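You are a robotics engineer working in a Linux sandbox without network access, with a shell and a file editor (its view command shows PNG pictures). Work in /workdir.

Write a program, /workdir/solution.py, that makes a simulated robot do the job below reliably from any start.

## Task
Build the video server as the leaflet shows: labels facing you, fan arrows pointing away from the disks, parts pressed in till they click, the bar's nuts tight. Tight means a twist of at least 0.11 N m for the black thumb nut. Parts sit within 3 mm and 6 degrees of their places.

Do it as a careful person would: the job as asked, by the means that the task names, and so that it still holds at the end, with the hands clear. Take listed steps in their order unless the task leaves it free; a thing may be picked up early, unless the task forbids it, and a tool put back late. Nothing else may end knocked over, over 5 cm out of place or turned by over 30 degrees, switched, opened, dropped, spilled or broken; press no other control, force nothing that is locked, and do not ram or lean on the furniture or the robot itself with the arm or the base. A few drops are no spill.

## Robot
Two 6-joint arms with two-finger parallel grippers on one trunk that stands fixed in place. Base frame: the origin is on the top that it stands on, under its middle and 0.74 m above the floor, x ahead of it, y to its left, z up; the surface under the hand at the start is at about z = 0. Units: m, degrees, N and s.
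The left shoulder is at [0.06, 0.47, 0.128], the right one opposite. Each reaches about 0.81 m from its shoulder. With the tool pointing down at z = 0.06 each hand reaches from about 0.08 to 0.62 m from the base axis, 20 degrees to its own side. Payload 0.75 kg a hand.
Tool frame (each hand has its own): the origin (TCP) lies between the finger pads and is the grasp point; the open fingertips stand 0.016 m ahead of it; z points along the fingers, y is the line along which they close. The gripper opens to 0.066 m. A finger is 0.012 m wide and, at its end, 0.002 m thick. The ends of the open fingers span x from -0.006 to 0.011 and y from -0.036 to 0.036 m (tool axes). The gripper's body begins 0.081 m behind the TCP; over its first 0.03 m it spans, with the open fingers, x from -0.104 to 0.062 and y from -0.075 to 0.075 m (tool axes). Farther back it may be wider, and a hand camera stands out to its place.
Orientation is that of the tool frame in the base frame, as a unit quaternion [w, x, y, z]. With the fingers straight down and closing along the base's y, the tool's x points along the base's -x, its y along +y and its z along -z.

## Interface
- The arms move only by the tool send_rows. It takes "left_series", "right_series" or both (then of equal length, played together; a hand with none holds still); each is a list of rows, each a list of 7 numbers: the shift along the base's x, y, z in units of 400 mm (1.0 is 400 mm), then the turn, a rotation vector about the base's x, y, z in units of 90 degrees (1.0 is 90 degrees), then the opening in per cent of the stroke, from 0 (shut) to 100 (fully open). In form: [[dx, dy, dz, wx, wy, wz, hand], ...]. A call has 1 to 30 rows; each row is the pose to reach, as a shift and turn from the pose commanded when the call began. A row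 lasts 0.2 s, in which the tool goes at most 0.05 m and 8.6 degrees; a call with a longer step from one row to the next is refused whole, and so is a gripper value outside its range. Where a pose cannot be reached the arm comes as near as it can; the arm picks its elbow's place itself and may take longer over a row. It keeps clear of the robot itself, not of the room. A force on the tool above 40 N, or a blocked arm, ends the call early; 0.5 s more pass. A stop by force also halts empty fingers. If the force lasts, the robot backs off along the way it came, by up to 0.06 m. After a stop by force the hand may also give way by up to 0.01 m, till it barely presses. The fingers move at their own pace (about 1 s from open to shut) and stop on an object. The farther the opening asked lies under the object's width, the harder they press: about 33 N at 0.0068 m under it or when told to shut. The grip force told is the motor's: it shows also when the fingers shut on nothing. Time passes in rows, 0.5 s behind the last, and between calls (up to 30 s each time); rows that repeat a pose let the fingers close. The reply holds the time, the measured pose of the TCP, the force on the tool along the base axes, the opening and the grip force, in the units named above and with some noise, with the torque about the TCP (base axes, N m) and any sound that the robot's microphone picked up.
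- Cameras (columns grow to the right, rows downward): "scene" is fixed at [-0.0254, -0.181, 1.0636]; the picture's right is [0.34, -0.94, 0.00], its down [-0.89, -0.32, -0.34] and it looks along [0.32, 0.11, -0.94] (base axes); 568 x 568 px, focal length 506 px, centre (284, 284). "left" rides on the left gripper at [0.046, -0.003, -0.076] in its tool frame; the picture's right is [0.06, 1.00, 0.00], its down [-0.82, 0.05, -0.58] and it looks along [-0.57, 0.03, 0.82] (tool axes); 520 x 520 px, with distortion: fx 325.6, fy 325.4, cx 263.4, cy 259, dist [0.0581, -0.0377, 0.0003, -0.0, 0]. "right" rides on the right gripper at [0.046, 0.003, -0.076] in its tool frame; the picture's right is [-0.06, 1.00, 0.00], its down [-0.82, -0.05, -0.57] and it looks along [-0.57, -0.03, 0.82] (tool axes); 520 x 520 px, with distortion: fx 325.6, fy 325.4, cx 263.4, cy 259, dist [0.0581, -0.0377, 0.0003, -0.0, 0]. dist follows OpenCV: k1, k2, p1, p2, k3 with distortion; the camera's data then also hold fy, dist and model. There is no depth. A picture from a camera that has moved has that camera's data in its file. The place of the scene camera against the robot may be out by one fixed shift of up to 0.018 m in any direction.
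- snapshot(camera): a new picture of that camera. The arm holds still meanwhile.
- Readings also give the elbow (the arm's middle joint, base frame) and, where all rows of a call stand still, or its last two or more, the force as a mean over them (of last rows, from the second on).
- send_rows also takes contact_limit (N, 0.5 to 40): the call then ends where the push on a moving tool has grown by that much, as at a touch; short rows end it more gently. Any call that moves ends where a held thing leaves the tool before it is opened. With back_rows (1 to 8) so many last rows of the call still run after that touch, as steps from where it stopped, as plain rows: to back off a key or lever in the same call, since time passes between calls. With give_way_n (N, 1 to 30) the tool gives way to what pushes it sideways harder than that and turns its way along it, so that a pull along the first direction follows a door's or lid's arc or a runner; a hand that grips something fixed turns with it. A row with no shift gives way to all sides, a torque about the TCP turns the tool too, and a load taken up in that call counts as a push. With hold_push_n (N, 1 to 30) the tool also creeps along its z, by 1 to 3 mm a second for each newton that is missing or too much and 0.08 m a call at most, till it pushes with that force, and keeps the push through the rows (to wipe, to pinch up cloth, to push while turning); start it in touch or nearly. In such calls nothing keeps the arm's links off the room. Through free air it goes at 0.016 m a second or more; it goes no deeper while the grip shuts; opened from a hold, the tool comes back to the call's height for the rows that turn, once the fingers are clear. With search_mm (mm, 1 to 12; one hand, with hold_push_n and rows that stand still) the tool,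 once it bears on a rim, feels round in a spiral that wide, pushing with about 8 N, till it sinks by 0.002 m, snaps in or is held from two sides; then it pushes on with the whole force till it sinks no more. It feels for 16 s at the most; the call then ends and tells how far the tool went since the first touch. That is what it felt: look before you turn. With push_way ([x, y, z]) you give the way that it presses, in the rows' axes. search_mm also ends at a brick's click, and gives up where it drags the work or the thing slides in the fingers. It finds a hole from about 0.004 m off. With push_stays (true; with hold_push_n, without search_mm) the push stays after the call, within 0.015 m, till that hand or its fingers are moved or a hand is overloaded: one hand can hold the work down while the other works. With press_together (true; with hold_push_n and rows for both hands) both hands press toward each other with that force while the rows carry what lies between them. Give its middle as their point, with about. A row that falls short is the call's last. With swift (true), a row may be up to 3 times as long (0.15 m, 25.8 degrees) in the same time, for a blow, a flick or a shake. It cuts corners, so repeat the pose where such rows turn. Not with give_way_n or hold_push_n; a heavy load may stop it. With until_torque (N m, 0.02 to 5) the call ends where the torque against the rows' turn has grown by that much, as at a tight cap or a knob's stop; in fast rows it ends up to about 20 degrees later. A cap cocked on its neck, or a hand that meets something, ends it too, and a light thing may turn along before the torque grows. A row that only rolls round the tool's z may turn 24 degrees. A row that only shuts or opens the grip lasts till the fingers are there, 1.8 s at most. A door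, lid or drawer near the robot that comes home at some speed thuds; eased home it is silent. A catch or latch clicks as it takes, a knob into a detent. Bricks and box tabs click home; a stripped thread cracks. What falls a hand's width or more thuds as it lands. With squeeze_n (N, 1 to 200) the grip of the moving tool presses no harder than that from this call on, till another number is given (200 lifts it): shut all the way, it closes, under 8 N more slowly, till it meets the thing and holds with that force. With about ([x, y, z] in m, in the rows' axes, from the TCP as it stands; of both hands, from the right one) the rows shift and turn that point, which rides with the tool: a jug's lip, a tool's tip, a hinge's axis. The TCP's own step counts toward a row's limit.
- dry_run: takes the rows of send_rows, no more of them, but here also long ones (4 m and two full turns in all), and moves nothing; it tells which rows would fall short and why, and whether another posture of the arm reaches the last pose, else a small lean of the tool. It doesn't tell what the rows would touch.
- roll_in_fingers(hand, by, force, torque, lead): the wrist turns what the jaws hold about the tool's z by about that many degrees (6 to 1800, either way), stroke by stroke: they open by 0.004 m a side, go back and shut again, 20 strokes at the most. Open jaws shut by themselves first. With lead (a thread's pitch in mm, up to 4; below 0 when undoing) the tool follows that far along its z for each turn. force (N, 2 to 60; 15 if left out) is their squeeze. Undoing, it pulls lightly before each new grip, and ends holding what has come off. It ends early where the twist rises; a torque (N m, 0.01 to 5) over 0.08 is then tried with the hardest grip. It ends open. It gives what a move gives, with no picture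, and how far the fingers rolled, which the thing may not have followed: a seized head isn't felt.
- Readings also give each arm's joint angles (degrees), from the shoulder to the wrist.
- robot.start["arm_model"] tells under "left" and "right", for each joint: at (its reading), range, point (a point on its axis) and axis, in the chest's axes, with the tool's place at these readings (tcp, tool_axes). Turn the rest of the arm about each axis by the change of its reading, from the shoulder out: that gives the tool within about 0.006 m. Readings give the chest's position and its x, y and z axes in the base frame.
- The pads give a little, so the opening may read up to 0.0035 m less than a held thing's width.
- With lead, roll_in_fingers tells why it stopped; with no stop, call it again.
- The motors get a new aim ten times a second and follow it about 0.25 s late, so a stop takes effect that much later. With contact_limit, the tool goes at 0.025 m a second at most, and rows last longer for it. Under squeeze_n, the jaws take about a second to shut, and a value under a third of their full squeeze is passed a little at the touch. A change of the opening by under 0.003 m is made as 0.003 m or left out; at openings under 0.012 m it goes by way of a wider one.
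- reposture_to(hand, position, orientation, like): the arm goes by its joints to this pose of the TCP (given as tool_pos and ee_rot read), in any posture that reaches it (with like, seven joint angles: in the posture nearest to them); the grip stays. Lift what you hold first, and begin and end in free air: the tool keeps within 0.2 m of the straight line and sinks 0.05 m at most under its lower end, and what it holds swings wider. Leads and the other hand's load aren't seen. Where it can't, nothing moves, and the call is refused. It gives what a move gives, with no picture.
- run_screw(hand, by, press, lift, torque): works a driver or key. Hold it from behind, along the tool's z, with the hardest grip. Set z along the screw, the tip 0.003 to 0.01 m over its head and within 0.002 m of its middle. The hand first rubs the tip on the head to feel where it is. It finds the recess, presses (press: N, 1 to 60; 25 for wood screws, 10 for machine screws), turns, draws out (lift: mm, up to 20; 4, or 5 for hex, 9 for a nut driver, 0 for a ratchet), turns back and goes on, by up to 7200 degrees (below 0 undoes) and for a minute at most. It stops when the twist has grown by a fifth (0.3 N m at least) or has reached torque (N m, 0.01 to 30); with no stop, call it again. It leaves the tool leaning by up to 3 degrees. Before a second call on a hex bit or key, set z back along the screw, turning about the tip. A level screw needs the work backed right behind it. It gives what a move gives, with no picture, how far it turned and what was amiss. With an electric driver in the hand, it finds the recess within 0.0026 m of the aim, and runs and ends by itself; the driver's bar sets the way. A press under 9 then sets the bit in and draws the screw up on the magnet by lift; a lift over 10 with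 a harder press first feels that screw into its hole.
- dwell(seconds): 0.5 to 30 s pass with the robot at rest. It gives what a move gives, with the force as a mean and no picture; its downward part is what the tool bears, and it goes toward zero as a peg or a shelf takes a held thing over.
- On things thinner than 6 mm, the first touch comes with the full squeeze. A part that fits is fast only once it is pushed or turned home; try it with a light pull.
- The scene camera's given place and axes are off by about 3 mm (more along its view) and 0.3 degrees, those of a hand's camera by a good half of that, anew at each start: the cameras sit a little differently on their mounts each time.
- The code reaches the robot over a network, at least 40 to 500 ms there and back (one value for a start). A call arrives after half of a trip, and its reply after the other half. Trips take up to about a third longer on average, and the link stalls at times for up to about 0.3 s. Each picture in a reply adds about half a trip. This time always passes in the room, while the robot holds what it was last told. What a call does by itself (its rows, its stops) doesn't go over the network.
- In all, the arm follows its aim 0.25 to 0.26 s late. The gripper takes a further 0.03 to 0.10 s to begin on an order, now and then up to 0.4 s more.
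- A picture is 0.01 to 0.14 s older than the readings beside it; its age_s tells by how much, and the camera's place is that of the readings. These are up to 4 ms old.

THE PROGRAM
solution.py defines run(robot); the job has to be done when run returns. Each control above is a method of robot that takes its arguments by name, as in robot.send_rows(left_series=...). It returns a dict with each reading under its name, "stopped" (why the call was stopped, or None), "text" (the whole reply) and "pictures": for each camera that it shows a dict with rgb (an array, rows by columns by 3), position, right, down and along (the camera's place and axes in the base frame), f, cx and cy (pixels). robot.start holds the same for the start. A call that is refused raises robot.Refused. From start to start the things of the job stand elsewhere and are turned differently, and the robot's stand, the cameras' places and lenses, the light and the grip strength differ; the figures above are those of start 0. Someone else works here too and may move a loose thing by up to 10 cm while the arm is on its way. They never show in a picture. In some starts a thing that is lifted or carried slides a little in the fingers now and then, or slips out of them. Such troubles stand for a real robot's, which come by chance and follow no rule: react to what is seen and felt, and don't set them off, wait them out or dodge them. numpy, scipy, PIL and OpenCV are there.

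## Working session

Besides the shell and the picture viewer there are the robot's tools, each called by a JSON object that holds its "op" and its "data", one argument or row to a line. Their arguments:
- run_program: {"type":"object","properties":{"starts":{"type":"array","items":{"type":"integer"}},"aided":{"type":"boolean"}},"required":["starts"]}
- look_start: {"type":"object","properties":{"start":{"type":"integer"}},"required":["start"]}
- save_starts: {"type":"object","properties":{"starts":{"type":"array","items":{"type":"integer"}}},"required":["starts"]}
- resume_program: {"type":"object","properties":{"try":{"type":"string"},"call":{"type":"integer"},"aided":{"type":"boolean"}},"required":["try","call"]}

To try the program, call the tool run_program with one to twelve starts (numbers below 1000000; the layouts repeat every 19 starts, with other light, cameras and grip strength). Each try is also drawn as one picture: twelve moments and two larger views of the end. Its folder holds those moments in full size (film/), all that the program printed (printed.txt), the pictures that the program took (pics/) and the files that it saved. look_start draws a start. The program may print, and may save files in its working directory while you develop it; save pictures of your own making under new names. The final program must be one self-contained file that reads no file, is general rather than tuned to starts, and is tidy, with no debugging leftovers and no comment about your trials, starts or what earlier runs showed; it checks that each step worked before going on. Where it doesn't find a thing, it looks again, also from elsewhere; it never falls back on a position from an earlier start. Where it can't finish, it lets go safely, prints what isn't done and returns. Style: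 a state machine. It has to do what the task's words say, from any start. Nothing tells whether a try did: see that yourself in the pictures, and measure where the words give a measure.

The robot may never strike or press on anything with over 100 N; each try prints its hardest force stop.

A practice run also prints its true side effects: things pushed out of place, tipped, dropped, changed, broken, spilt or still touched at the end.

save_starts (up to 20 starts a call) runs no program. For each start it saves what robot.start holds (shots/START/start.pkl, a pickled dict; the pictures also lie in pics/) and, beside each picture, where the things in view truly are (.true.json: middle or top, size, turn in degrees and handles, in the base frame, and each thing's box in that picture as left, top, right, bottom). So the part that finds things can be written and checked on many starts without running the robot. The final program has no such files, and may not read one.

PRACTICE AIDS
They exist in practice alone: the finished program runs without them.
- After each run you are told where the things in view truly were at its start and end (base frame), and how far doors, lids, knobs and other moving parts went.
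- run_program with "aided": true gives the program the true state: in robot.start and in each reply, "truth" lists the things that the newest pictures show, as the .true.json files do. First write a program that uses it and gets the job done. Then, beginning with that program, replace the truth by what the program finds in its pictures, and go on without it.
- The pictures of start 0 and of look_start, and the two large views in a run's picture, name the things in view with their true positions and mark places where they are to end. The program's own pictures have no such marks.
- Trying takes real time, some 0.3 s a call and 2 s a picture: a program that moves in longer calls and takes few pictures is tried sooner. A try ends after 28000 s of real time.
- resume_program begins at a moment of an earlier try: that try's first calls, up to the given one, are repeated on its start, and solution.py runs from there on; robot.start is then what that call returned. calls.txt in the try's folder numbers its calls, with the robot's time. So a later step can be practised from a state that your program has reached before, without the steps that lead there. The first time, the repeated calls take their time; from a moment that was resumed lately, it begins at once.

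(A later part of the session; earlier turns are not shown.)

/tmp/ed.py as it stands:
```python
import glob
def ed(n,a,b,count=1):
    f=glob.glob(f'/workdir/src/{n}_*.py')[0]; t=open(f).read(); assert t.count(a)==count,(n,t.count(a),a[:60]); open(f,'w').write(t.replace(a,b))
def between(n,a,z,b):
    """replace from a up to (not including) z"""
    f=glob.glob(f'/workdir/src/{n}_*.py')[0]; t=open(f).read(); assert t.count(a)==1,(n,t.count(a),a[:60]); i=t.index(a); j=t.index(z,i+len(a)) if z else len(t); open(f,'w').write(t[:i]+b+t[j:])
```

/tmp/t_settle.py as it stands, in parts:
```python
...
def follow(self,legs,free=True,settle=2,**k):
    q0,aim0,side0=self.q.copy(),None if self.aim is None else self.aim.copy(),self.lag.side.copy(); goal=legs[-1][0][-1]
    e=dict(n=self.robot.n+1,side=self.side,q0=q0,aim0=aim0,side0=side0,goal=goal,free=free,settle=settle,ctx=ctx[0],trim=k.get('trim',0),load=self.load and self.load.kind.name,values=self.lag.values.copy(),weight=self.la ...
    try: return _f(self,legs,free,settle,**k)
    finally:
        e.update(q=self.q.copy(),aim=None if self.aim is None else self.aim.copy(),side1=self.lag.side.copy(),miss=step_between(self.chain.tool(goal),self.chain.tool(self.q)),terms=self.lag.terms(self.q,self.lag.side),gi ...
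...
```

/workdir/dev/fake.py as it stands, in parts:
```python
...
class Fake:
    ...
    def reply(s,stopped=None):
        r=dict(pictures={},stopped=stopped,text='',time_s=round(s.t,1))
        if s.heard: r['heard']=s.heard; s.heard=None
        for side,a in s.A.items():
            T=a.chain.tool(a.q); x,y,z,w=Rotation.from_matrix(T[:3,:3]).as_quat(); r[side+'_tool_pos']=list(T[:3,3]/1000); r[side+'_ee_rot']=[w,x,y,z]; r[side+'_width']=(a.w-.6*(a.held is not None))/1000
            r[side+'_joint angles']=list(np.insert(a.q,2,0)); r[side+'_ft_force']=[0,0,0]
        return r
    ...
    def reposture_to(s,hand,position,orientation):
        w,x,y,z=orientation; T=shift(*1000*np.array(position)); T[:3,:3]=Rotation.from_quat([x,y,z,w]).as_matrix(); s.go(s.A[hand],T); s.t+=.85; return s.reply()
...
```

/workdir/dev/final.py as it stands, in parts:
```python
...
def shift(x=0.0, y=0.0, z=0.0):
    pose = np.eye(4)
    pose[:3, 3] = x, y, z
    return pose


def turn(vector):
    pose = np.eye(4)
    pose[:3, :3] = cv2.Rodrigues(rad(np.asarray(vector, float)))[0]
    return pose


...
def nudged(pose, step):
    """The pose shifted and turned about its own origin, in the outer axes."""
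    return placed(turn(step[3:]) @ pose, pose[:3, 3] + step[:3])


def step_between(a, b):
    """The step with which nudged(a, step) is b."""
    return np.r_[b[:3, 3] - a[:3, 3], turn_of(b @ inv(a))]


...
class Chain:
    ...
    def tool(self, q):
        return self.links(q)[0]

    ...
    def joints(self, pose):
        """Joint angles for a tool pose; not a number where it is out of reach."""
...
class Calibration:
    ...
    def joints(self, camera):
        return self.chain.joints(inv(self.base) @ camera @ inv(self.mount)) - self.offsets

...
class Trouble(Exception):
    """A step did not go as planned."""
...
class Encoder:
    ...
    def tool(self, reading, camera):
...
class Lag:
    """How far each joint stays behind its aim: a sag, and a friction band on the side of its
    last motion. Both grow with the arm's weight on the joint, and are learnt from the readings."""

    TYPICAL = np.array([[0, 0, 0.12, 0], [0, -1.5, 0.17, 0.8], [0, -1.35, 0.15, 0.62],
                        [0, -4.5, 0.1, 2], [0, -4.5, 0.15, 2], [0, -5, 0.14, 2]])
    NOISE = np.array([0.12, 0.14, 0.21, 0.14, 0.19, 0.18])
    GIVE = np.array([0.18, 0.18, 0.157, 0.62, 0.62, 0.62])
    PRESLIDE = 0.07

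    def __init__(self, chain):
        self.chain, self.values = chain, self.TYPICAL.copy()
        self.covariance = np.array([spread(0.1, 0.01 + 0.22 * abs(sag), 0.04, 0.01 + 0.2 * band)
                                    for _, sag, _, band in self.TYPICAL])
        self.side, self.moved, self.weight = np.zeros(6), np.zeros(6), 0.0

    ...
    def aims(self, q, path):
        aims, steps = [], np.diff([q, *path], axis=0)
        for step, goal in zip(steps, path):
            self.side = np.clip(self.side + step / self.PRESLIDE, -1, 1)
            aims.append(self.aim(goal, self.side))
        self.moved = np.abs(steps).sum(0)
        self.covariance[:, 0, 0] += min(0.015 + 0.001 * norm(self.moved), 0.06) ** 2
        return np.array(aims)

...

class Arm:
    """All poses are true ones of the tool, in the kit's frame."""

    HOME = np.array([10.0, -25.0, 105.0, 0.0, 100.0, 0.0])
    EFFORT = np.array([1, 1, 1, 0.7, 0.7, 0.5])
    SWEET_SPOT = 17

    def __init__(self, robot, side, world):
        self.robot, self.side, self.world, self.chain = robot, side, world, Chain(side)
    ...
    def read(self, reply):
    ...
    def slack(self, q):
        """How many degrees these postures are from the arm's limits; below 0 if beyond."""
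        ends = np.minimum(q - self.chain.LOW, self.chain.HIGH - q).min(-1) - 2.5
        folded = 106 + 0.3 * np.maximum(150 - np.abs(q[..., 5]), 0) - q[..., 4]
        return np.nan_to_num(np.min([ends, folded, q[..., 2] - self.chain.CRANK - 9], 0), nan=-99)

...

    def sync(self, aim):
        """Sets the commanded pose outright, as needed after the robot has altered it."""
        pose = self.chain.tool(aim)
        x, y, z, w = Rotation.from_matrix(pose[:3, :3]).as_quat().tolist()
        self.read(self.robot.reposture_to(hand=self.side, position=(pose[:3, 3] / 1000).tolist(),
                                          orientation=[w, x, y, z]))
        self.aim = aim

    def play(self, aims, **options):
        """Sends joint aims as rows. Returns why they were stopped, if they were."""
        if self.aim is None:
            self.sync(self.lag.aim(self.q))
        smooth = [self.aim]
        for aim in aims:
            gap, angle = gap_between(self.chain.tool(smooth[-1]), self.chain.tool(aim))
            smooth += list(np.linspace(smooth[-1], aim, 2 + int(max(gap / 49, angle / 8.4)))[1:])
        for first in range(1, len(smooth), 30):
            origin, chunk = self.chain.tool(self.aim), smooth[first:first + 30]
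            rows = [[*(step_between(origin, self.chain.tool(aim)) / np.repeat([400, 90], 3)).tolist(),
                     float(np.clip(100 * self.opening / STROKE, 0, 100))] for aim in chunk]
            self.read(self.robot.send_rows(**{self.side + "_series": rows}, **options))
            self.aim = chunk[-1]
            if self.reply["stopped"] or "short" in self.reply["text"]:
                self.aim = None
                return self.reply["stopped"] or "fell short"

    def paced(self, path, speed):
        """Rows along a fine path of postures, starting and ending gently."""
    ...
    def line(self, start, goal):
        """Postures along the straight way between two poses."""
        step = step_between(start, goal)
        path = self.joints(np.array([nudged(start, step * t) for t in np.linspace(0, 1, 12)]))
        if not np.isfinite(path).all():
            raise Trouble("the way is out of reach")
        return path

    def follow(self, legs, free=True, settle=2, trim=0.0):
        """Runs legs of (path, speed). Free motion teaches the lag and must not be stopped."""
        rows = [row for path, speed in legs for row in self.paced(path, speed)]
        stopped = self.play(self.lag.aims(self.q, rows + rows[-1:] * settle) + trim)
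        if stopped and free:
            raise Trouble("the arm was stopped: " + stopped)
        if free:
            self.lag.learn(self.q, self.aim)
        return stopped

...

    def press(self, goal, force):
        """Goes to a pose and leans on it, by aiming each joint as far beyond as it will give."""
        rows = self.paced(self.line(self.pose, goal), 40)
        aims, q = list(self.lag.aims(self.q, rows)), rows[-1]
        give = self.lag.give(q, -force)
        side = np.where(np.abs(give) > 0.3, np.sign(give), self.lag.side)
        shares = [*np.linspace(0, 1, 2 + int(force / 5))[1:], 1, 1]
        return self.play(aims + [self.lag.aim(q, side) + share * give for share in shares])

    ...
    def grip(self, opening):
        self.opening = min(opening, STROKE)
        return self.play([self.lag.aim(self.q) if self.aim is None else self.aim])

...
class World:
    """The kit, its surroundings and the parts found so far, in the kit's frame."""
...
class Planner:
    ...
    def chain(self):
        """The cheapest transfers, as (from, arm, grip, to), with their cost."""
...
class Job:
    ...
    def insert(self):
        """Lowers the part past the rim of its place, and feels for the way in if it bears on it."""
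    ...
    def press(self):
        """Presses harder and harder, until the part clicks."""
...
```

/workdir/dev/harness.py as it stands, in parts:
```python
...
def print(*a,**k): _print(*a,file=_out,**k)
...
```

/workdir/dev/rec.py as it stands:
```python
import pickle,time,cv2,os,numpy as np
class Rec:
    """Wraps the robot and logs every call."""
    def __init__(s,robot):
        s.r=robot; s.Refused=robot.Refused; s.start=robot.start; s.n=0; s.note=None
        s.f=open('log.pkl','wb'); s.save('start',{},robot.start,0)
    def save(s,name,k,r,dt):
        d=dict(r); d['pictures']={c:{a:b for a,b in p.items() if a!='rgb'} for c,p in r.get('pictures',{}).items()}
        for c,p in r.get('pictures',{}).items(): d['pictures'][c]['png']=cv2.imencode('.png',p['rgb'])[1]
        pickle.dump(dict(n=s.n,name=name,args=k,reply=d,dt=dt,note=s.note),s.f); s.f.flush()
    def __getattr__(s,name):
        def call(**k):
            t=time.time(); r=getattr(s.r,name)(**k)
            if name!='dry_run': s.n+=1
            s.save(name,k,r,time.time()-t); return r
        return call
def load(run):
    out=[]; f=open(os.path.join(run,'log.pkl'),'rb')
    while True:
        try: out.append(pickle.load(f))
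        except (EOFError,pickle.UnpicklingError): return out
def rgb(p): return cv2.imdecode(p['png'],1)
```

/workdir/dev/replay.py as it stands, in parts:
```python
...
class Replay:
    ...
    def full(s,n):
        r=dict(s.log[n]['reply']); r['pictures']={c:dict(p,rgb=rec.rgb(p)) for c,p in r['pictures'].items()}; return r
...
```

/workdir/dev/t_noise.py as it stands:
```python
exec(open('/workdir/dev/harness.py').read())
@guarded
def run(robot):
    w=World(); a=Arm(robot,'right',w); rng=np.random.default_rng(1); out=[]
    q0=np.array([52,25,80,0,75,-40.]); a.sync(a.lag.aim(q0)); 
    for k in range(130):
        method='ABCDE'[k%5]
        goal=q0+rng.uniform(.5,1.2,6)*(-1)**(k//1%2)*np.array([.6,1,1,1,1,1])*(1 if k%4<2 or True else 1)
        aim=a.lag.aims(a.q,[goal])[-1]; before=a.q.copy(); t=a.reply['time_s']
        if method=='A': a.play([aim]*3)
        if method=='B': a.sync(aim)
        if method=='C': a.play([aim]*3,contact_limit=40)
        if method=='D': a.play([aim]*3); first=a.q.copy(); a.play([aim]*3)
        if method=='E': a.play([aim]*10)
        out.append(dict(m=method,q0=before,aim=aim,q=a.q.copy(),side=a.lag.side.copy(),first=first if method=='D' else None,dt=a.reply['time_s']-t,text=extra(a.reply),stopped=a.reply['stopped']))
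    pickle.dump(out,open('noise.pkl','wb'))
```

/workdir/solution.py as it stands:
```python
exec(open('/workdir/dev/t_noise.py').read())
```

```bash
cd /workdir; python - <<'E'
exec(open('/tmp/ed.py').read())
ed('g','''    NOISE = np.array([0.12, 0.14, 0.21, 0.14, 0.19, 0.18])
''','''    ROW_SCATTER, EXACT_SCATTER = np.array([0.14, 0.16, 0.23, 0.19, 0.22, 0.23]), np.full(6, 0.06)
''')
between('g','''        self.covariance[:, 0, 0] += min(''','''class Arm:''','''        self.covariance[:, 0, 0] += min(0.015 + 0.002 * norm(self.moved), 0.09) ** 2
        return np.array(aims)

    def learn(self, q, aim, scatter):
        terms, misses = self.terms(q, self.side), aim - self.aim(q, self.side)
        for j in np.flatnonzero((np.abs(self.side) == 1) & (self.moved > 2 * scatter) & (np.abs(misses) < 1)):
            covariance = self.covariance[j]
            gain = covariance @ terms[j] / (terms[j] @ covariance @ terms[j] + scatter[j] ** 2)
            self.values[j] += gain * misses[j]
            covariance -= np.outer(gain, terms[j] @ covariance)


''')
between('g','''    def sync(self, aim):''','''    def play(self''','''    def sync(self, aim):
        """Sets the commanded pose outright. For a short way, this is more exact than rows."""
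        pose = self.chain.tool(aim)
        x, y, z, w = Rotation.from_matrix(pose[:3, :3]).as_quat().tolist()
        self.read(self.robot.reposture_to(hand=self.side, position=(pose[:3, 3] / 1000).tolist(),
                                          orientation=[w, x, y, z]))
        self.aim = None if self.reply["stopped"] else aim
        return self.reply["stopped"]

''')
ed('g','''        if self.aim is None:
            self.sync(self.lag.aim(self.q))
        smooth''','''        if self.aim is None and self.sync(self.lag.aim(self.q)):
            return self.reply["stopped"]
        smooth''')
between('g','''    def follow(self, legs''','''    def press(self''','''    def follow(self, legs, free=True, settle=2):
        """Runs legs of (path, speed). Free motion teaches the lag and must not be stopped."""
        rows = [row for path, speed in legs for row in self.paced(path, speed)]
        stopped = self.play(self.lag.aims(self.q, rows + rows[-1:] * settle))
        if stopped and free:
            raise Trouble("the arm was stopped: " + stopped)
        if free:
            self.lag.learn(self.q, self.aim, Lag.ROW_SCATTER)

    def slide(self, goal, free=True):
        """Goes straight to a pose in short, exact moves. Joints that turn round first take up their friction."""
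        start, step = self.pose, step_between(self.pose, goal)
        length = norm(step[:3]) + 2 * norm(step[3:])
        shares = list(np.linspace(0, 1, 2 + int(length / 30))[1:])
        if length > 3 and ((self.line(start, goal)[-1] - self.q) * self.lag.side < -0.15)[1:3].any():
            shares.insert(0, 1.5 / length)
        for share in shares:
            stopped = self.sync(*self.lag.aims(self.q, self.line(start, nudged(start, share * step))[-1:]))
            if stopped:
                raise Trouble("the arm was stopped: " + stopped)
            if free:
                self.lag.learn(self.q, self.aim, Lag.EXACT_SCATTER)

    def settle_at(self, goal, tolerance=0.5):
        """Comes down to a pose, again if it lands too far beside it."""
        for attempt in range(4):
            if attempt:
                self.slide(shift(z=2.5) @ goal)
            self.slide(goal)
            if norm(step_between(goal, self.pose)[:3] * [1, 1, 0.6]) < tolerance * (1 + 0.3 * attempt):
                break

''')
E
cat > dev/t_noise2.py <<'E'
exec(open('/workdir/dev/harness.py').read())
@guarded
def run(robot):
    w=World(); rng=np.random.default_rng(2); out=[]; arms=[Arm(robot,s,w) for s in ('right','left')]
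    arms[1].follow([(np.linspace(arms[1].q,Arm.HOME,9),200)])
    a=arms[0]
    for k in range(16):
        while True:
            T=shift(rng.uniform(-150,120),rng.uniform(-380,60),170)@rz(rng.uniform(-180,180))@turn(np.r_[rng.normal(size=2)*rng.choice([1,1,20]),0])@ry(180)
            q=a.joints(np.array([T,shift(z=-20)@T]))
            if (a.slack(q)>3).all() and q[0,2]>60 and abs(q[0,5])<120: break
        a.follow([(np.linspace(a.q,a.joints(shift(z=30)@T),9),200),(a.line(shift(z=30)@T,T),90)]); m=[]
        def miss(G): m.append(step_between(G,a.pose)); 
        miss(T); n=robot.n
        a.slide(shift(z=-10)@T); miss(shift(z=-10)@T)
        a.slide(shift(z=-15.5)@T,False); miss(shift(z=-15.5)@T)
        G=shift(*rng.normal(size=2),-10)@T; a.slide(G); miss(G); G=shift(z=-5.5)@G; a.slide(G,False); miss(G)
        a.grip(66); miss(G); a.grip(50 if k%2 else 66); miss(G)
        print(k,robot.n-n,a.reply['time_s'],*[x[:3].round(1) for x in m]); out.append(m)
    print(np.sqrt((np.array(out)[3:]**2).mean(0)))
E
echo "exec(open('/workdir/dev/t_noise2.py').read())" > solution.py; python - <<'E'
import sys; sys.path.insert(0,'/workdir/dev')
import rec,numpy as np
L=rec.load('/workdir/runs/014_start27')
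for k in ('tool_pos','ee_rot','joint angles'): print(k,np.array([e['reply']['left_'+k] for e in L[5:]]).std(0).round(5))
E
```

```text
tool_pos [2.e-05 2.e-05 1.e-05]
ee_rot [0. 0. 0. 0.]
joint angles [0.      0.      0.      0.      0.04019 0.01386 0.04896]
```

{"op": "run_program", "data": {
  "starts": [27,28]
}}

```text
start 27: the program ran to its end; ended at 183 s after 105 calls; force stops 0; side effects: none; picture: runs/015_start27/film.png
truly, at the start (base frame, m): disk clamp bar middle [0.345, 0.235, 0.02], turned -90.0 degrees; heat sink middle [0.463, -0.208, 0.022], turned -111.0 degrees; red disk drive middle [0.33, 0.335, 0.046], turned -90.0 degrees; yellow disk drive middle [0.42, 0.335, 0.046], turned -90.0 degrees; green disk drive middle [0.285, 0.335, 0.046], turned -90.0 degrees; blue disk drive middle [0.375, 0.335, 0.046], turned -90.0 degrees; black thumb nut middle [0.499, 0.178, 0.014], turned 93.0 degrees; case fan middle [0.28, -0.175, 0.038], turned -90.0 degrees; black thumb nut middle [0.629, 0.241, 0.006], turned 6.0 degrees; case fan middle [0.223, -0.343, 0.021], turned -124.0 degrees; memory module middle [0.28, -0.275, 0.023], turned -90.0 degrees; memory module middle [0.322, -0.275, 0.023], turned -90.0 degrees; camera power card middle [0.367, -0.28, 0.034], turned -90.0 degrees; power module middle [0.32, -0.379, 0.013], turned 7.0 degrees; video server chassis middle [0.335, 0.033, 0.058], turned -90.0 degrees; video server kit board middle [0.355, 0.03, 0.017], turned -90.0 degrees
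truly, at the end (base frame, m): disk clamp bar middle [0.345, 0.235, 0.02], turned -90.0 degrees; heat sink middle [0.463, -0.208, 0.022], turned -111.0 degrees; red disk drive middle [0.33, 0.335, 0.046], turned -90.0 degrees; yellow disk drive middle [0.42, 0.335, 0.046], turned -90.0 degrees; green disk drive middle [0.285, 0.335, 0.046], turned -90.0 degrees; blue disk drive middle [0.375, 0.335, 0.046], turned -90.0 degrees; black thumb nut middle [0.499, 0.178, 0.014], turned 93.0 degrees; case fan middle [0.28, -0.175, 0.038], turned -90.0 degrees; black thumb nut middle [0.629, 0.241, 0.006], turned 6.0 degrees; case fan middle [0.223, -0.343, 0.021], turned -124.0 degrees; memory module middle [0.28, -0.275, 0.023], turned -90.0 degrees; memory module middle [0.322, -0.275, 0.023], turned -90.0 degrees; camera power card middle [0.367, -0.28, 0.034], turned -90.0 degrees; power module middle [0.32, -0.379, 0.013], turned 7.0 degrees; yellow cloth middle [0.337, 0.497, 0.019], its own corners [[0.226, 0.512, 0.005], [0.267, 0.485, 0.001], [0.4, 0.439, 0.001], [0.393, 0.596, 0.002]], 23% lying open; green cloth middle [0.503, 0.495, 0.018], its own corners [[0.553, 0.591, 0.001], [0.539, 0.463, 0.003], [0.557, 0.392, 0.001], [0.432, 0.554, 0.001]], 30% lying open
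EXC string>", line 12, in run
  File "/workdir/src/g_arm.py", line 186, in follow
    raise Trouble("the arm was stopped: " + stopped)
<run_path>.Trouble: the arm was stopped: stopped in row 7 (right hand): the arm was blocked (upper arm on something outside); the commanded pose is now the measured one

start 28: the program ran to its end; ended at 196 s after 148 calls; force stops 0; side effects: none; picture: runs/015_start28/film.png
truly, at the start (base frame, m): disk clamp bar middle [0.345, 0.135, 0.02], turned -90.0 degrees; heat sink middle [0.481, -0.261, 0.022], turned -73.0 degrees; red disk drive middle [0.33, 0.235, 0.046], turned -90.0 degrees; yellow disk drive middle [0.42, 0.235, 0.046], turned -90.0 degrees; green disk drive middle [0.285, 0.235, 0.046], turned -90.0 degrees; blue disk drive middle [0.375, 0.235, 0.046], turned -90.0 degrees; black thumb nut middle [0.48, 0.24, 0.014], turned -10.0 degrees; case fan middle [0.247, -0.44, 0.021], turned -105.0 degrees; black thumb nut middle [0.588, 0.238, 0.006], turned -80.0 degrees; case fan middle [0.366, -0.51, 0.013], turned 150.0 degrees; push pin middle [0.504, -0.386, 0.015], turned 106.0 degrees; memory module middle [0.28, -0.375, 0.023], turned -90.0 degrees; memory module middle [0.322, -0.375, 0.023], turned -90.0 degrees; camera power card middle [0.367, -0.38, 0.034], turned -90.0 degrees; power module middle [0.474, -0.081, 0.021], turned -89.0 degrees; video server chassis middle [0.335, -0.067, 0.058], turned -90.0 degrees
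truly, at the end (base frame, m): disk clamp bar middle [0.345, 0.135, 0.02], turned -90.0 degrees; heat sink middle [0.481, -0.261, 0.022], turned -73.0 degrees; red disk drive middle [0.33, 0.235, 0.046], turned -90.0 degrees; yellow disk drive middle [0.42, 0.235, 0.046], turned -90.0 degrees; green disk drive middle [0.285, 0.235, 0.046], turned -90.0 degrees; blue disk drive middle [0.375, 0.235, 0.046], turned -90.0 degrees; black thumb nut middle [0.48, 0.24, 0.014], turned -10.0 degrees; case fan middle [0.247, -0.44, 0.021], turned -105.0 degrees; push pin middle [0.42, -0.391, 0.015], turned -137.0 degrees; black thumb nut middle [0.588, 0.238, 0.006], turned -80.0 degrees; case fan middle [0.366, -0.51, 0.013], turned 150.0 degrees; memory module middle [0.28, -0.375, 0.023], turned -90.0 degrees; memory module middle [0.322, -0.375, 0.023], turned -90.0 degrees; camera power card middle [0.367, -0.38, 0.034], turned -90.0 degrees; power module middle [0.474, -0.081, 0.021], turned -89.0 degrees; yellow cloth middle [0.337, 0.397, 0.019], its own corners [[0.226, 0.412, 0.005], [0.267, 0.385, 0.001], [0.4, 0.339, 0.001], [0.393, 0.496, 0.002]], 23% lying open
```

```bash
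cd /workdir; cut -c1-170 runs/015_start28/out.txt; cut -c1-170 runs/015_start27/out.txt | head -12 | tail -6; python - <<'E'
import sys; sys.path.insert(0,'/workdir/dev')
import rec,numpy as np
L=rec.load('/workdir/runs/015_start27')
for e in L[-2:]: print(e['reply']['right_joint angles'],e['reply']['right_tool_pos'],e['reply']['right_elbow'],e['reply']['right_ft_force'])
E
```

```text
0 8 16.8 [0.7 0.3 1.1] [-0.1  0.8  0.1] [-0.5  0.6  0.3] [-0.2 -0.3 -0.1] [-0.1  0.8  0.8] [-0.1  0.7  0.7] [-0.1  0.6  0.4]
1 7 28.0 [-0.1 -0.2  0.6] [-0.2 -0.1  0.1] [0.2 0.3 0.3] [ 0.7 -0.2 -2.3] [0.4 0.7 0.4] [0.4 0.6 0.4] [0.4 0.6 0.5]
2 8 39.8 [ 0.7 -0.   0.2] [0.8 0.3 0.3] [ 1.1 -0.2  0.6] [ 2.3 -0.4 -0.1] [ 0.2 -0.   0.4] [-0.  -0.  -0.6] [-0.1 -0.1 -0.8]
3 8 55.2 [-0.4 -0.1 -0.2] [-0.   0.3  0.5] [0.1 0.1 0.3] [-0.   0.5 -1.3] [-0.2 -0.5 -0.8] [-0.1 -0.6 -1.2] [ 0.1 -0.4 -1.9]
4 8 70.4 [ 0.4 -0.2 -0.1] [-0.3 -0.2  0.2] [-0.3  0.7 -0.7] [ 0.5  0.1 -0.2] [-0.4 -0.3 -0.1] [-0.3 -0.4 -1.2] [-0.4 -0.4 -1.4]
5 8 80.7 [-0.6  0.4  0.2] [-0.1 -0.2  0.4] [ 0.4  0.1 -0.3] [ 0.  -0.2 -1. ] [-0.1 -0.2  0.3] [-0.1 -0.3  0.1] [ 0.2 -0.4 -0.2]
6 8 93.5 [-0.   0.2  0.8] [-0.2 -0.1 -0.1] [-0.   0.1  0.6] [-0.2  0.3  0. ] [-0.1 -0.3  0.4] [ 0.  -0.4 -1.2] [ 0.  -0.5 -1.3]
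7 8 105.3 [ 0.  -0.6  1.2] [ 0.2 -0.7 -0. ] [0.2 0.2 0.5] [-0.2  0.2 -0. ] [0.1 0.1 0.7] [-0.3 -0.1  0.4] [-0.4 -0.2 -1.6]
8 8 115.5 [0.1 0.1 0.2] [0.4 0.1 0.2] [-0.3 -0.8  0.4] [ 0.1  0.1 -0.3] [ 0.2 -0.2 -0.2] [ 0.2 -0.1 -0.8] [ 0.1 -0.2 -0.9]
9 8 126.4 [-0.5 -0.7  0.2] [-0.2  0.3  0.2] [-0.6 -0.  -1.6] [ 0.   0.1 -0.8] [-0.3  0.1 -0.6] [ 0.2 -0.6 -1.9] [-0.2 -0.7 -2.3]
10 8 139.0 [-1.  -0.3  0. ] [0.1 0.4 0.2] [ 0.2 -0.6 -0.7] [ 0.7 -0.2  0.4] [ 0.6 -0.  -0.7] [ 0.4 -0.4 -1.7] [ 0.3 -0.4 -1.9]
11 8 150.0 [ 0.5 -0.7 -0.2] [-0.3  0.2  0.3] [-0.7  0.1 -0.1] [ 0.6 -0.9 -0.7] [ 0.1 -0.  -0.8] [-0.  -0.  -1.1] [-0.2  0.4 -1.5]
12 8 160.8 [-0.3 -1.3  0.2] [-0.4 -0.6 -0.4] [-0.4  0.4 -0.1] [ 0.2  0.5 -1.1] [-0.2  0.3 -0.5] [-0.6  0.  -2.6] [-0.7  0.  -2.7]
13 8 172.4 [-0.5  0.  -1. ] [-0.5  0.2 -0. ] [-0.5  0.1  0. ] [-0.5  0.5 -0.7] [ 0.2 -0.7  0. ] [ 0.2 -0.7 -0.2] [-0.2 -0.1 -0.8]
14 8 183.2 [-0.5 -0.5 -1. ] [-0.3 -0.8  0.1] [0.5 0.1 0.3] [ 1.   0.9 -0.1] [-0.2  0.3 -0.3] [-0.   0.3 -0.6] [-0.1  0.3 -0.7]
15 8 196.2 [-0.1  0.   0.2] [ 0.2 -0.3 -0.2] [ 0.  -0.1  0.2] [ 0.  -0.  -0.3] [-0.2 -0.   0.6] [0.2 0.2 0.3] [0.6 0.3 0. ]
[[0.48 0.53 0.58 0.16 0.17 0.21]
 [0.29 0.4  0.26 0.15 0.11 0.15]
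 [0.38 0.38 0.6  0.17 0.12 0.18]
 [0.43 0.46 0.67 0.08 0.12 0.23]
 [0.27 0.3  0.53 0.18 0.15 0.2 ]
 [0.27 0.38 1.24 0.13 0.17 0.18]
 [0.34 0.36 1.53 0.14 0.13 0.16]]
6 8 120.2 [ 0.4 -0.4  0.8] [ 0.8 -0.5 -0.1] [0.5 0.7 0.3] [-0.6  0.7 -0.5] [-0.3  0.5 -0.5] [-0.2  0.7 -0.8] [-0.2  0.7 -0.8]
7 8 135.4 [ 1.6 -0.4  0.4] [ 0.2 -0.2  0. ] [-0.2  0.4  0.4] [0.  0.6 0.7] [-0.3  0.2 -0.2] [-0.3  0.2 -0.5] [-0.2  0.1 -0.8]
8 8 149.5 [-0.4  0.7 -0. ] [-0.6  0.5  0.4] [-0.4 -0.3  0. ] [-0.  -0.4 -0.1] [ 0.4 -0.7  0.2] [-0.  -1.   0.1] [-0.  -0.9  0.1]
9 8 163.5 [ 0.8 -0.6 -1.3] [ 0.8 -0.6 -0.3] [ 0.8 -0.1 -0.4] [ 0.7 -0.4 -1.4] [-0.8  0.  -2. ] [-0.8 -0.1 -2.2] [-0.3 -1.1 -1.9]
10 8 180.1 [0.3 0.1 0.2] [0.2 0.1 0.3] [ 0.3  0.5 -0.1] [0.  0.3 0.1] [ 0.3 -0.6 -0.1] [ 0.4 -0.4 -0.4] [ 0.4 -0.4 -0.4]
Traceback (most recent call last):
[64.8, -1.4, 0.0, 106.0, 1.1, 75.5, 0.6] [0.202, -0.1588, 0.1541] [0.0819, -0.4231, 0.429] [1.1, 1.8, 1.1]
[54.1, -22.5, 0.0, 120.4, -2.9, 74.7, -38.0] [0.2221, -0.2623, 0.1892] [0.025, -0.5192, 0.4281] [-1.5, -2.9, -4.6]
```

```bash
cd /workdir; cat dev/cases.py; sed -n 1,98p src/f_relief.py | grep -n "REACH\|def \|MAPS\|HEADROOM\|TRAVEL" 
```

```text
import sys,pickle,time; sys.path.insert(0,'/workdir/dev'); import rec
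exec(open('/workdir/dev/lib.py').read())
KINDS={k.name:k for k,_ in STEPS}
CASES=[c for f in sorted(_g.glob('/tmp/cases_*.pkl')) for c in pickle.load(open(f,'rb'))]
def case(s,n): return next(c for c in CASES if (c['start'],c['n'])==(s,n))
def build(c):
    w=World(); w.chassis.pose,w.tray.pose,w.leaflet.pose=c['chassis'],c['tray'],c['leaflet']; w.parts=[Part(KINDS[n],P) for n,P in c['parts']]
    p=Part(KINDS[c['kind']],c['tool']@c['in_hand']); p.in_hand=c['in_hand']; w.parts.append(p)
    v=View(dict(c['pic'],rgb=rec.rgb(c['pic'])),c['pose'],w.bodies(),[Body(finger_mask(round(c['width'])),inv(c['mount']))]); v.q=c['q']
    return w,p,v
5:BARE, TIGHT, ROOMY, NEAR, TRAVEL = range(5)
8:def skin(solids, spacing):
22:def hand_skin(width):
37:    MAPS = np.array([[0, 1, 2], [1, 2, 3], [2, 3, 4], [2, 2, 3], [3, 3, 4]])
38:    HEADROOM = np.array([[0.3, 1.5, 5], [0.6, 2.5, 7], [0.6, 4, 12], [7, 7, 9], [10, 10, 16]], np.float32)
40:    def __init__(self, bodies, ground=None):
46:    def draw(self, solid, pose):
65:    def grown(self):
74:    def height(self, x, y, maps=0):
80:    def above(self, poses, points, maps=0, headroom=0):
90:    def admits(self, poses, width, ease):
93:        maps, headroom = self.MAPS[ease][kinds], self.HEADROOM[ease][kinds]
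```

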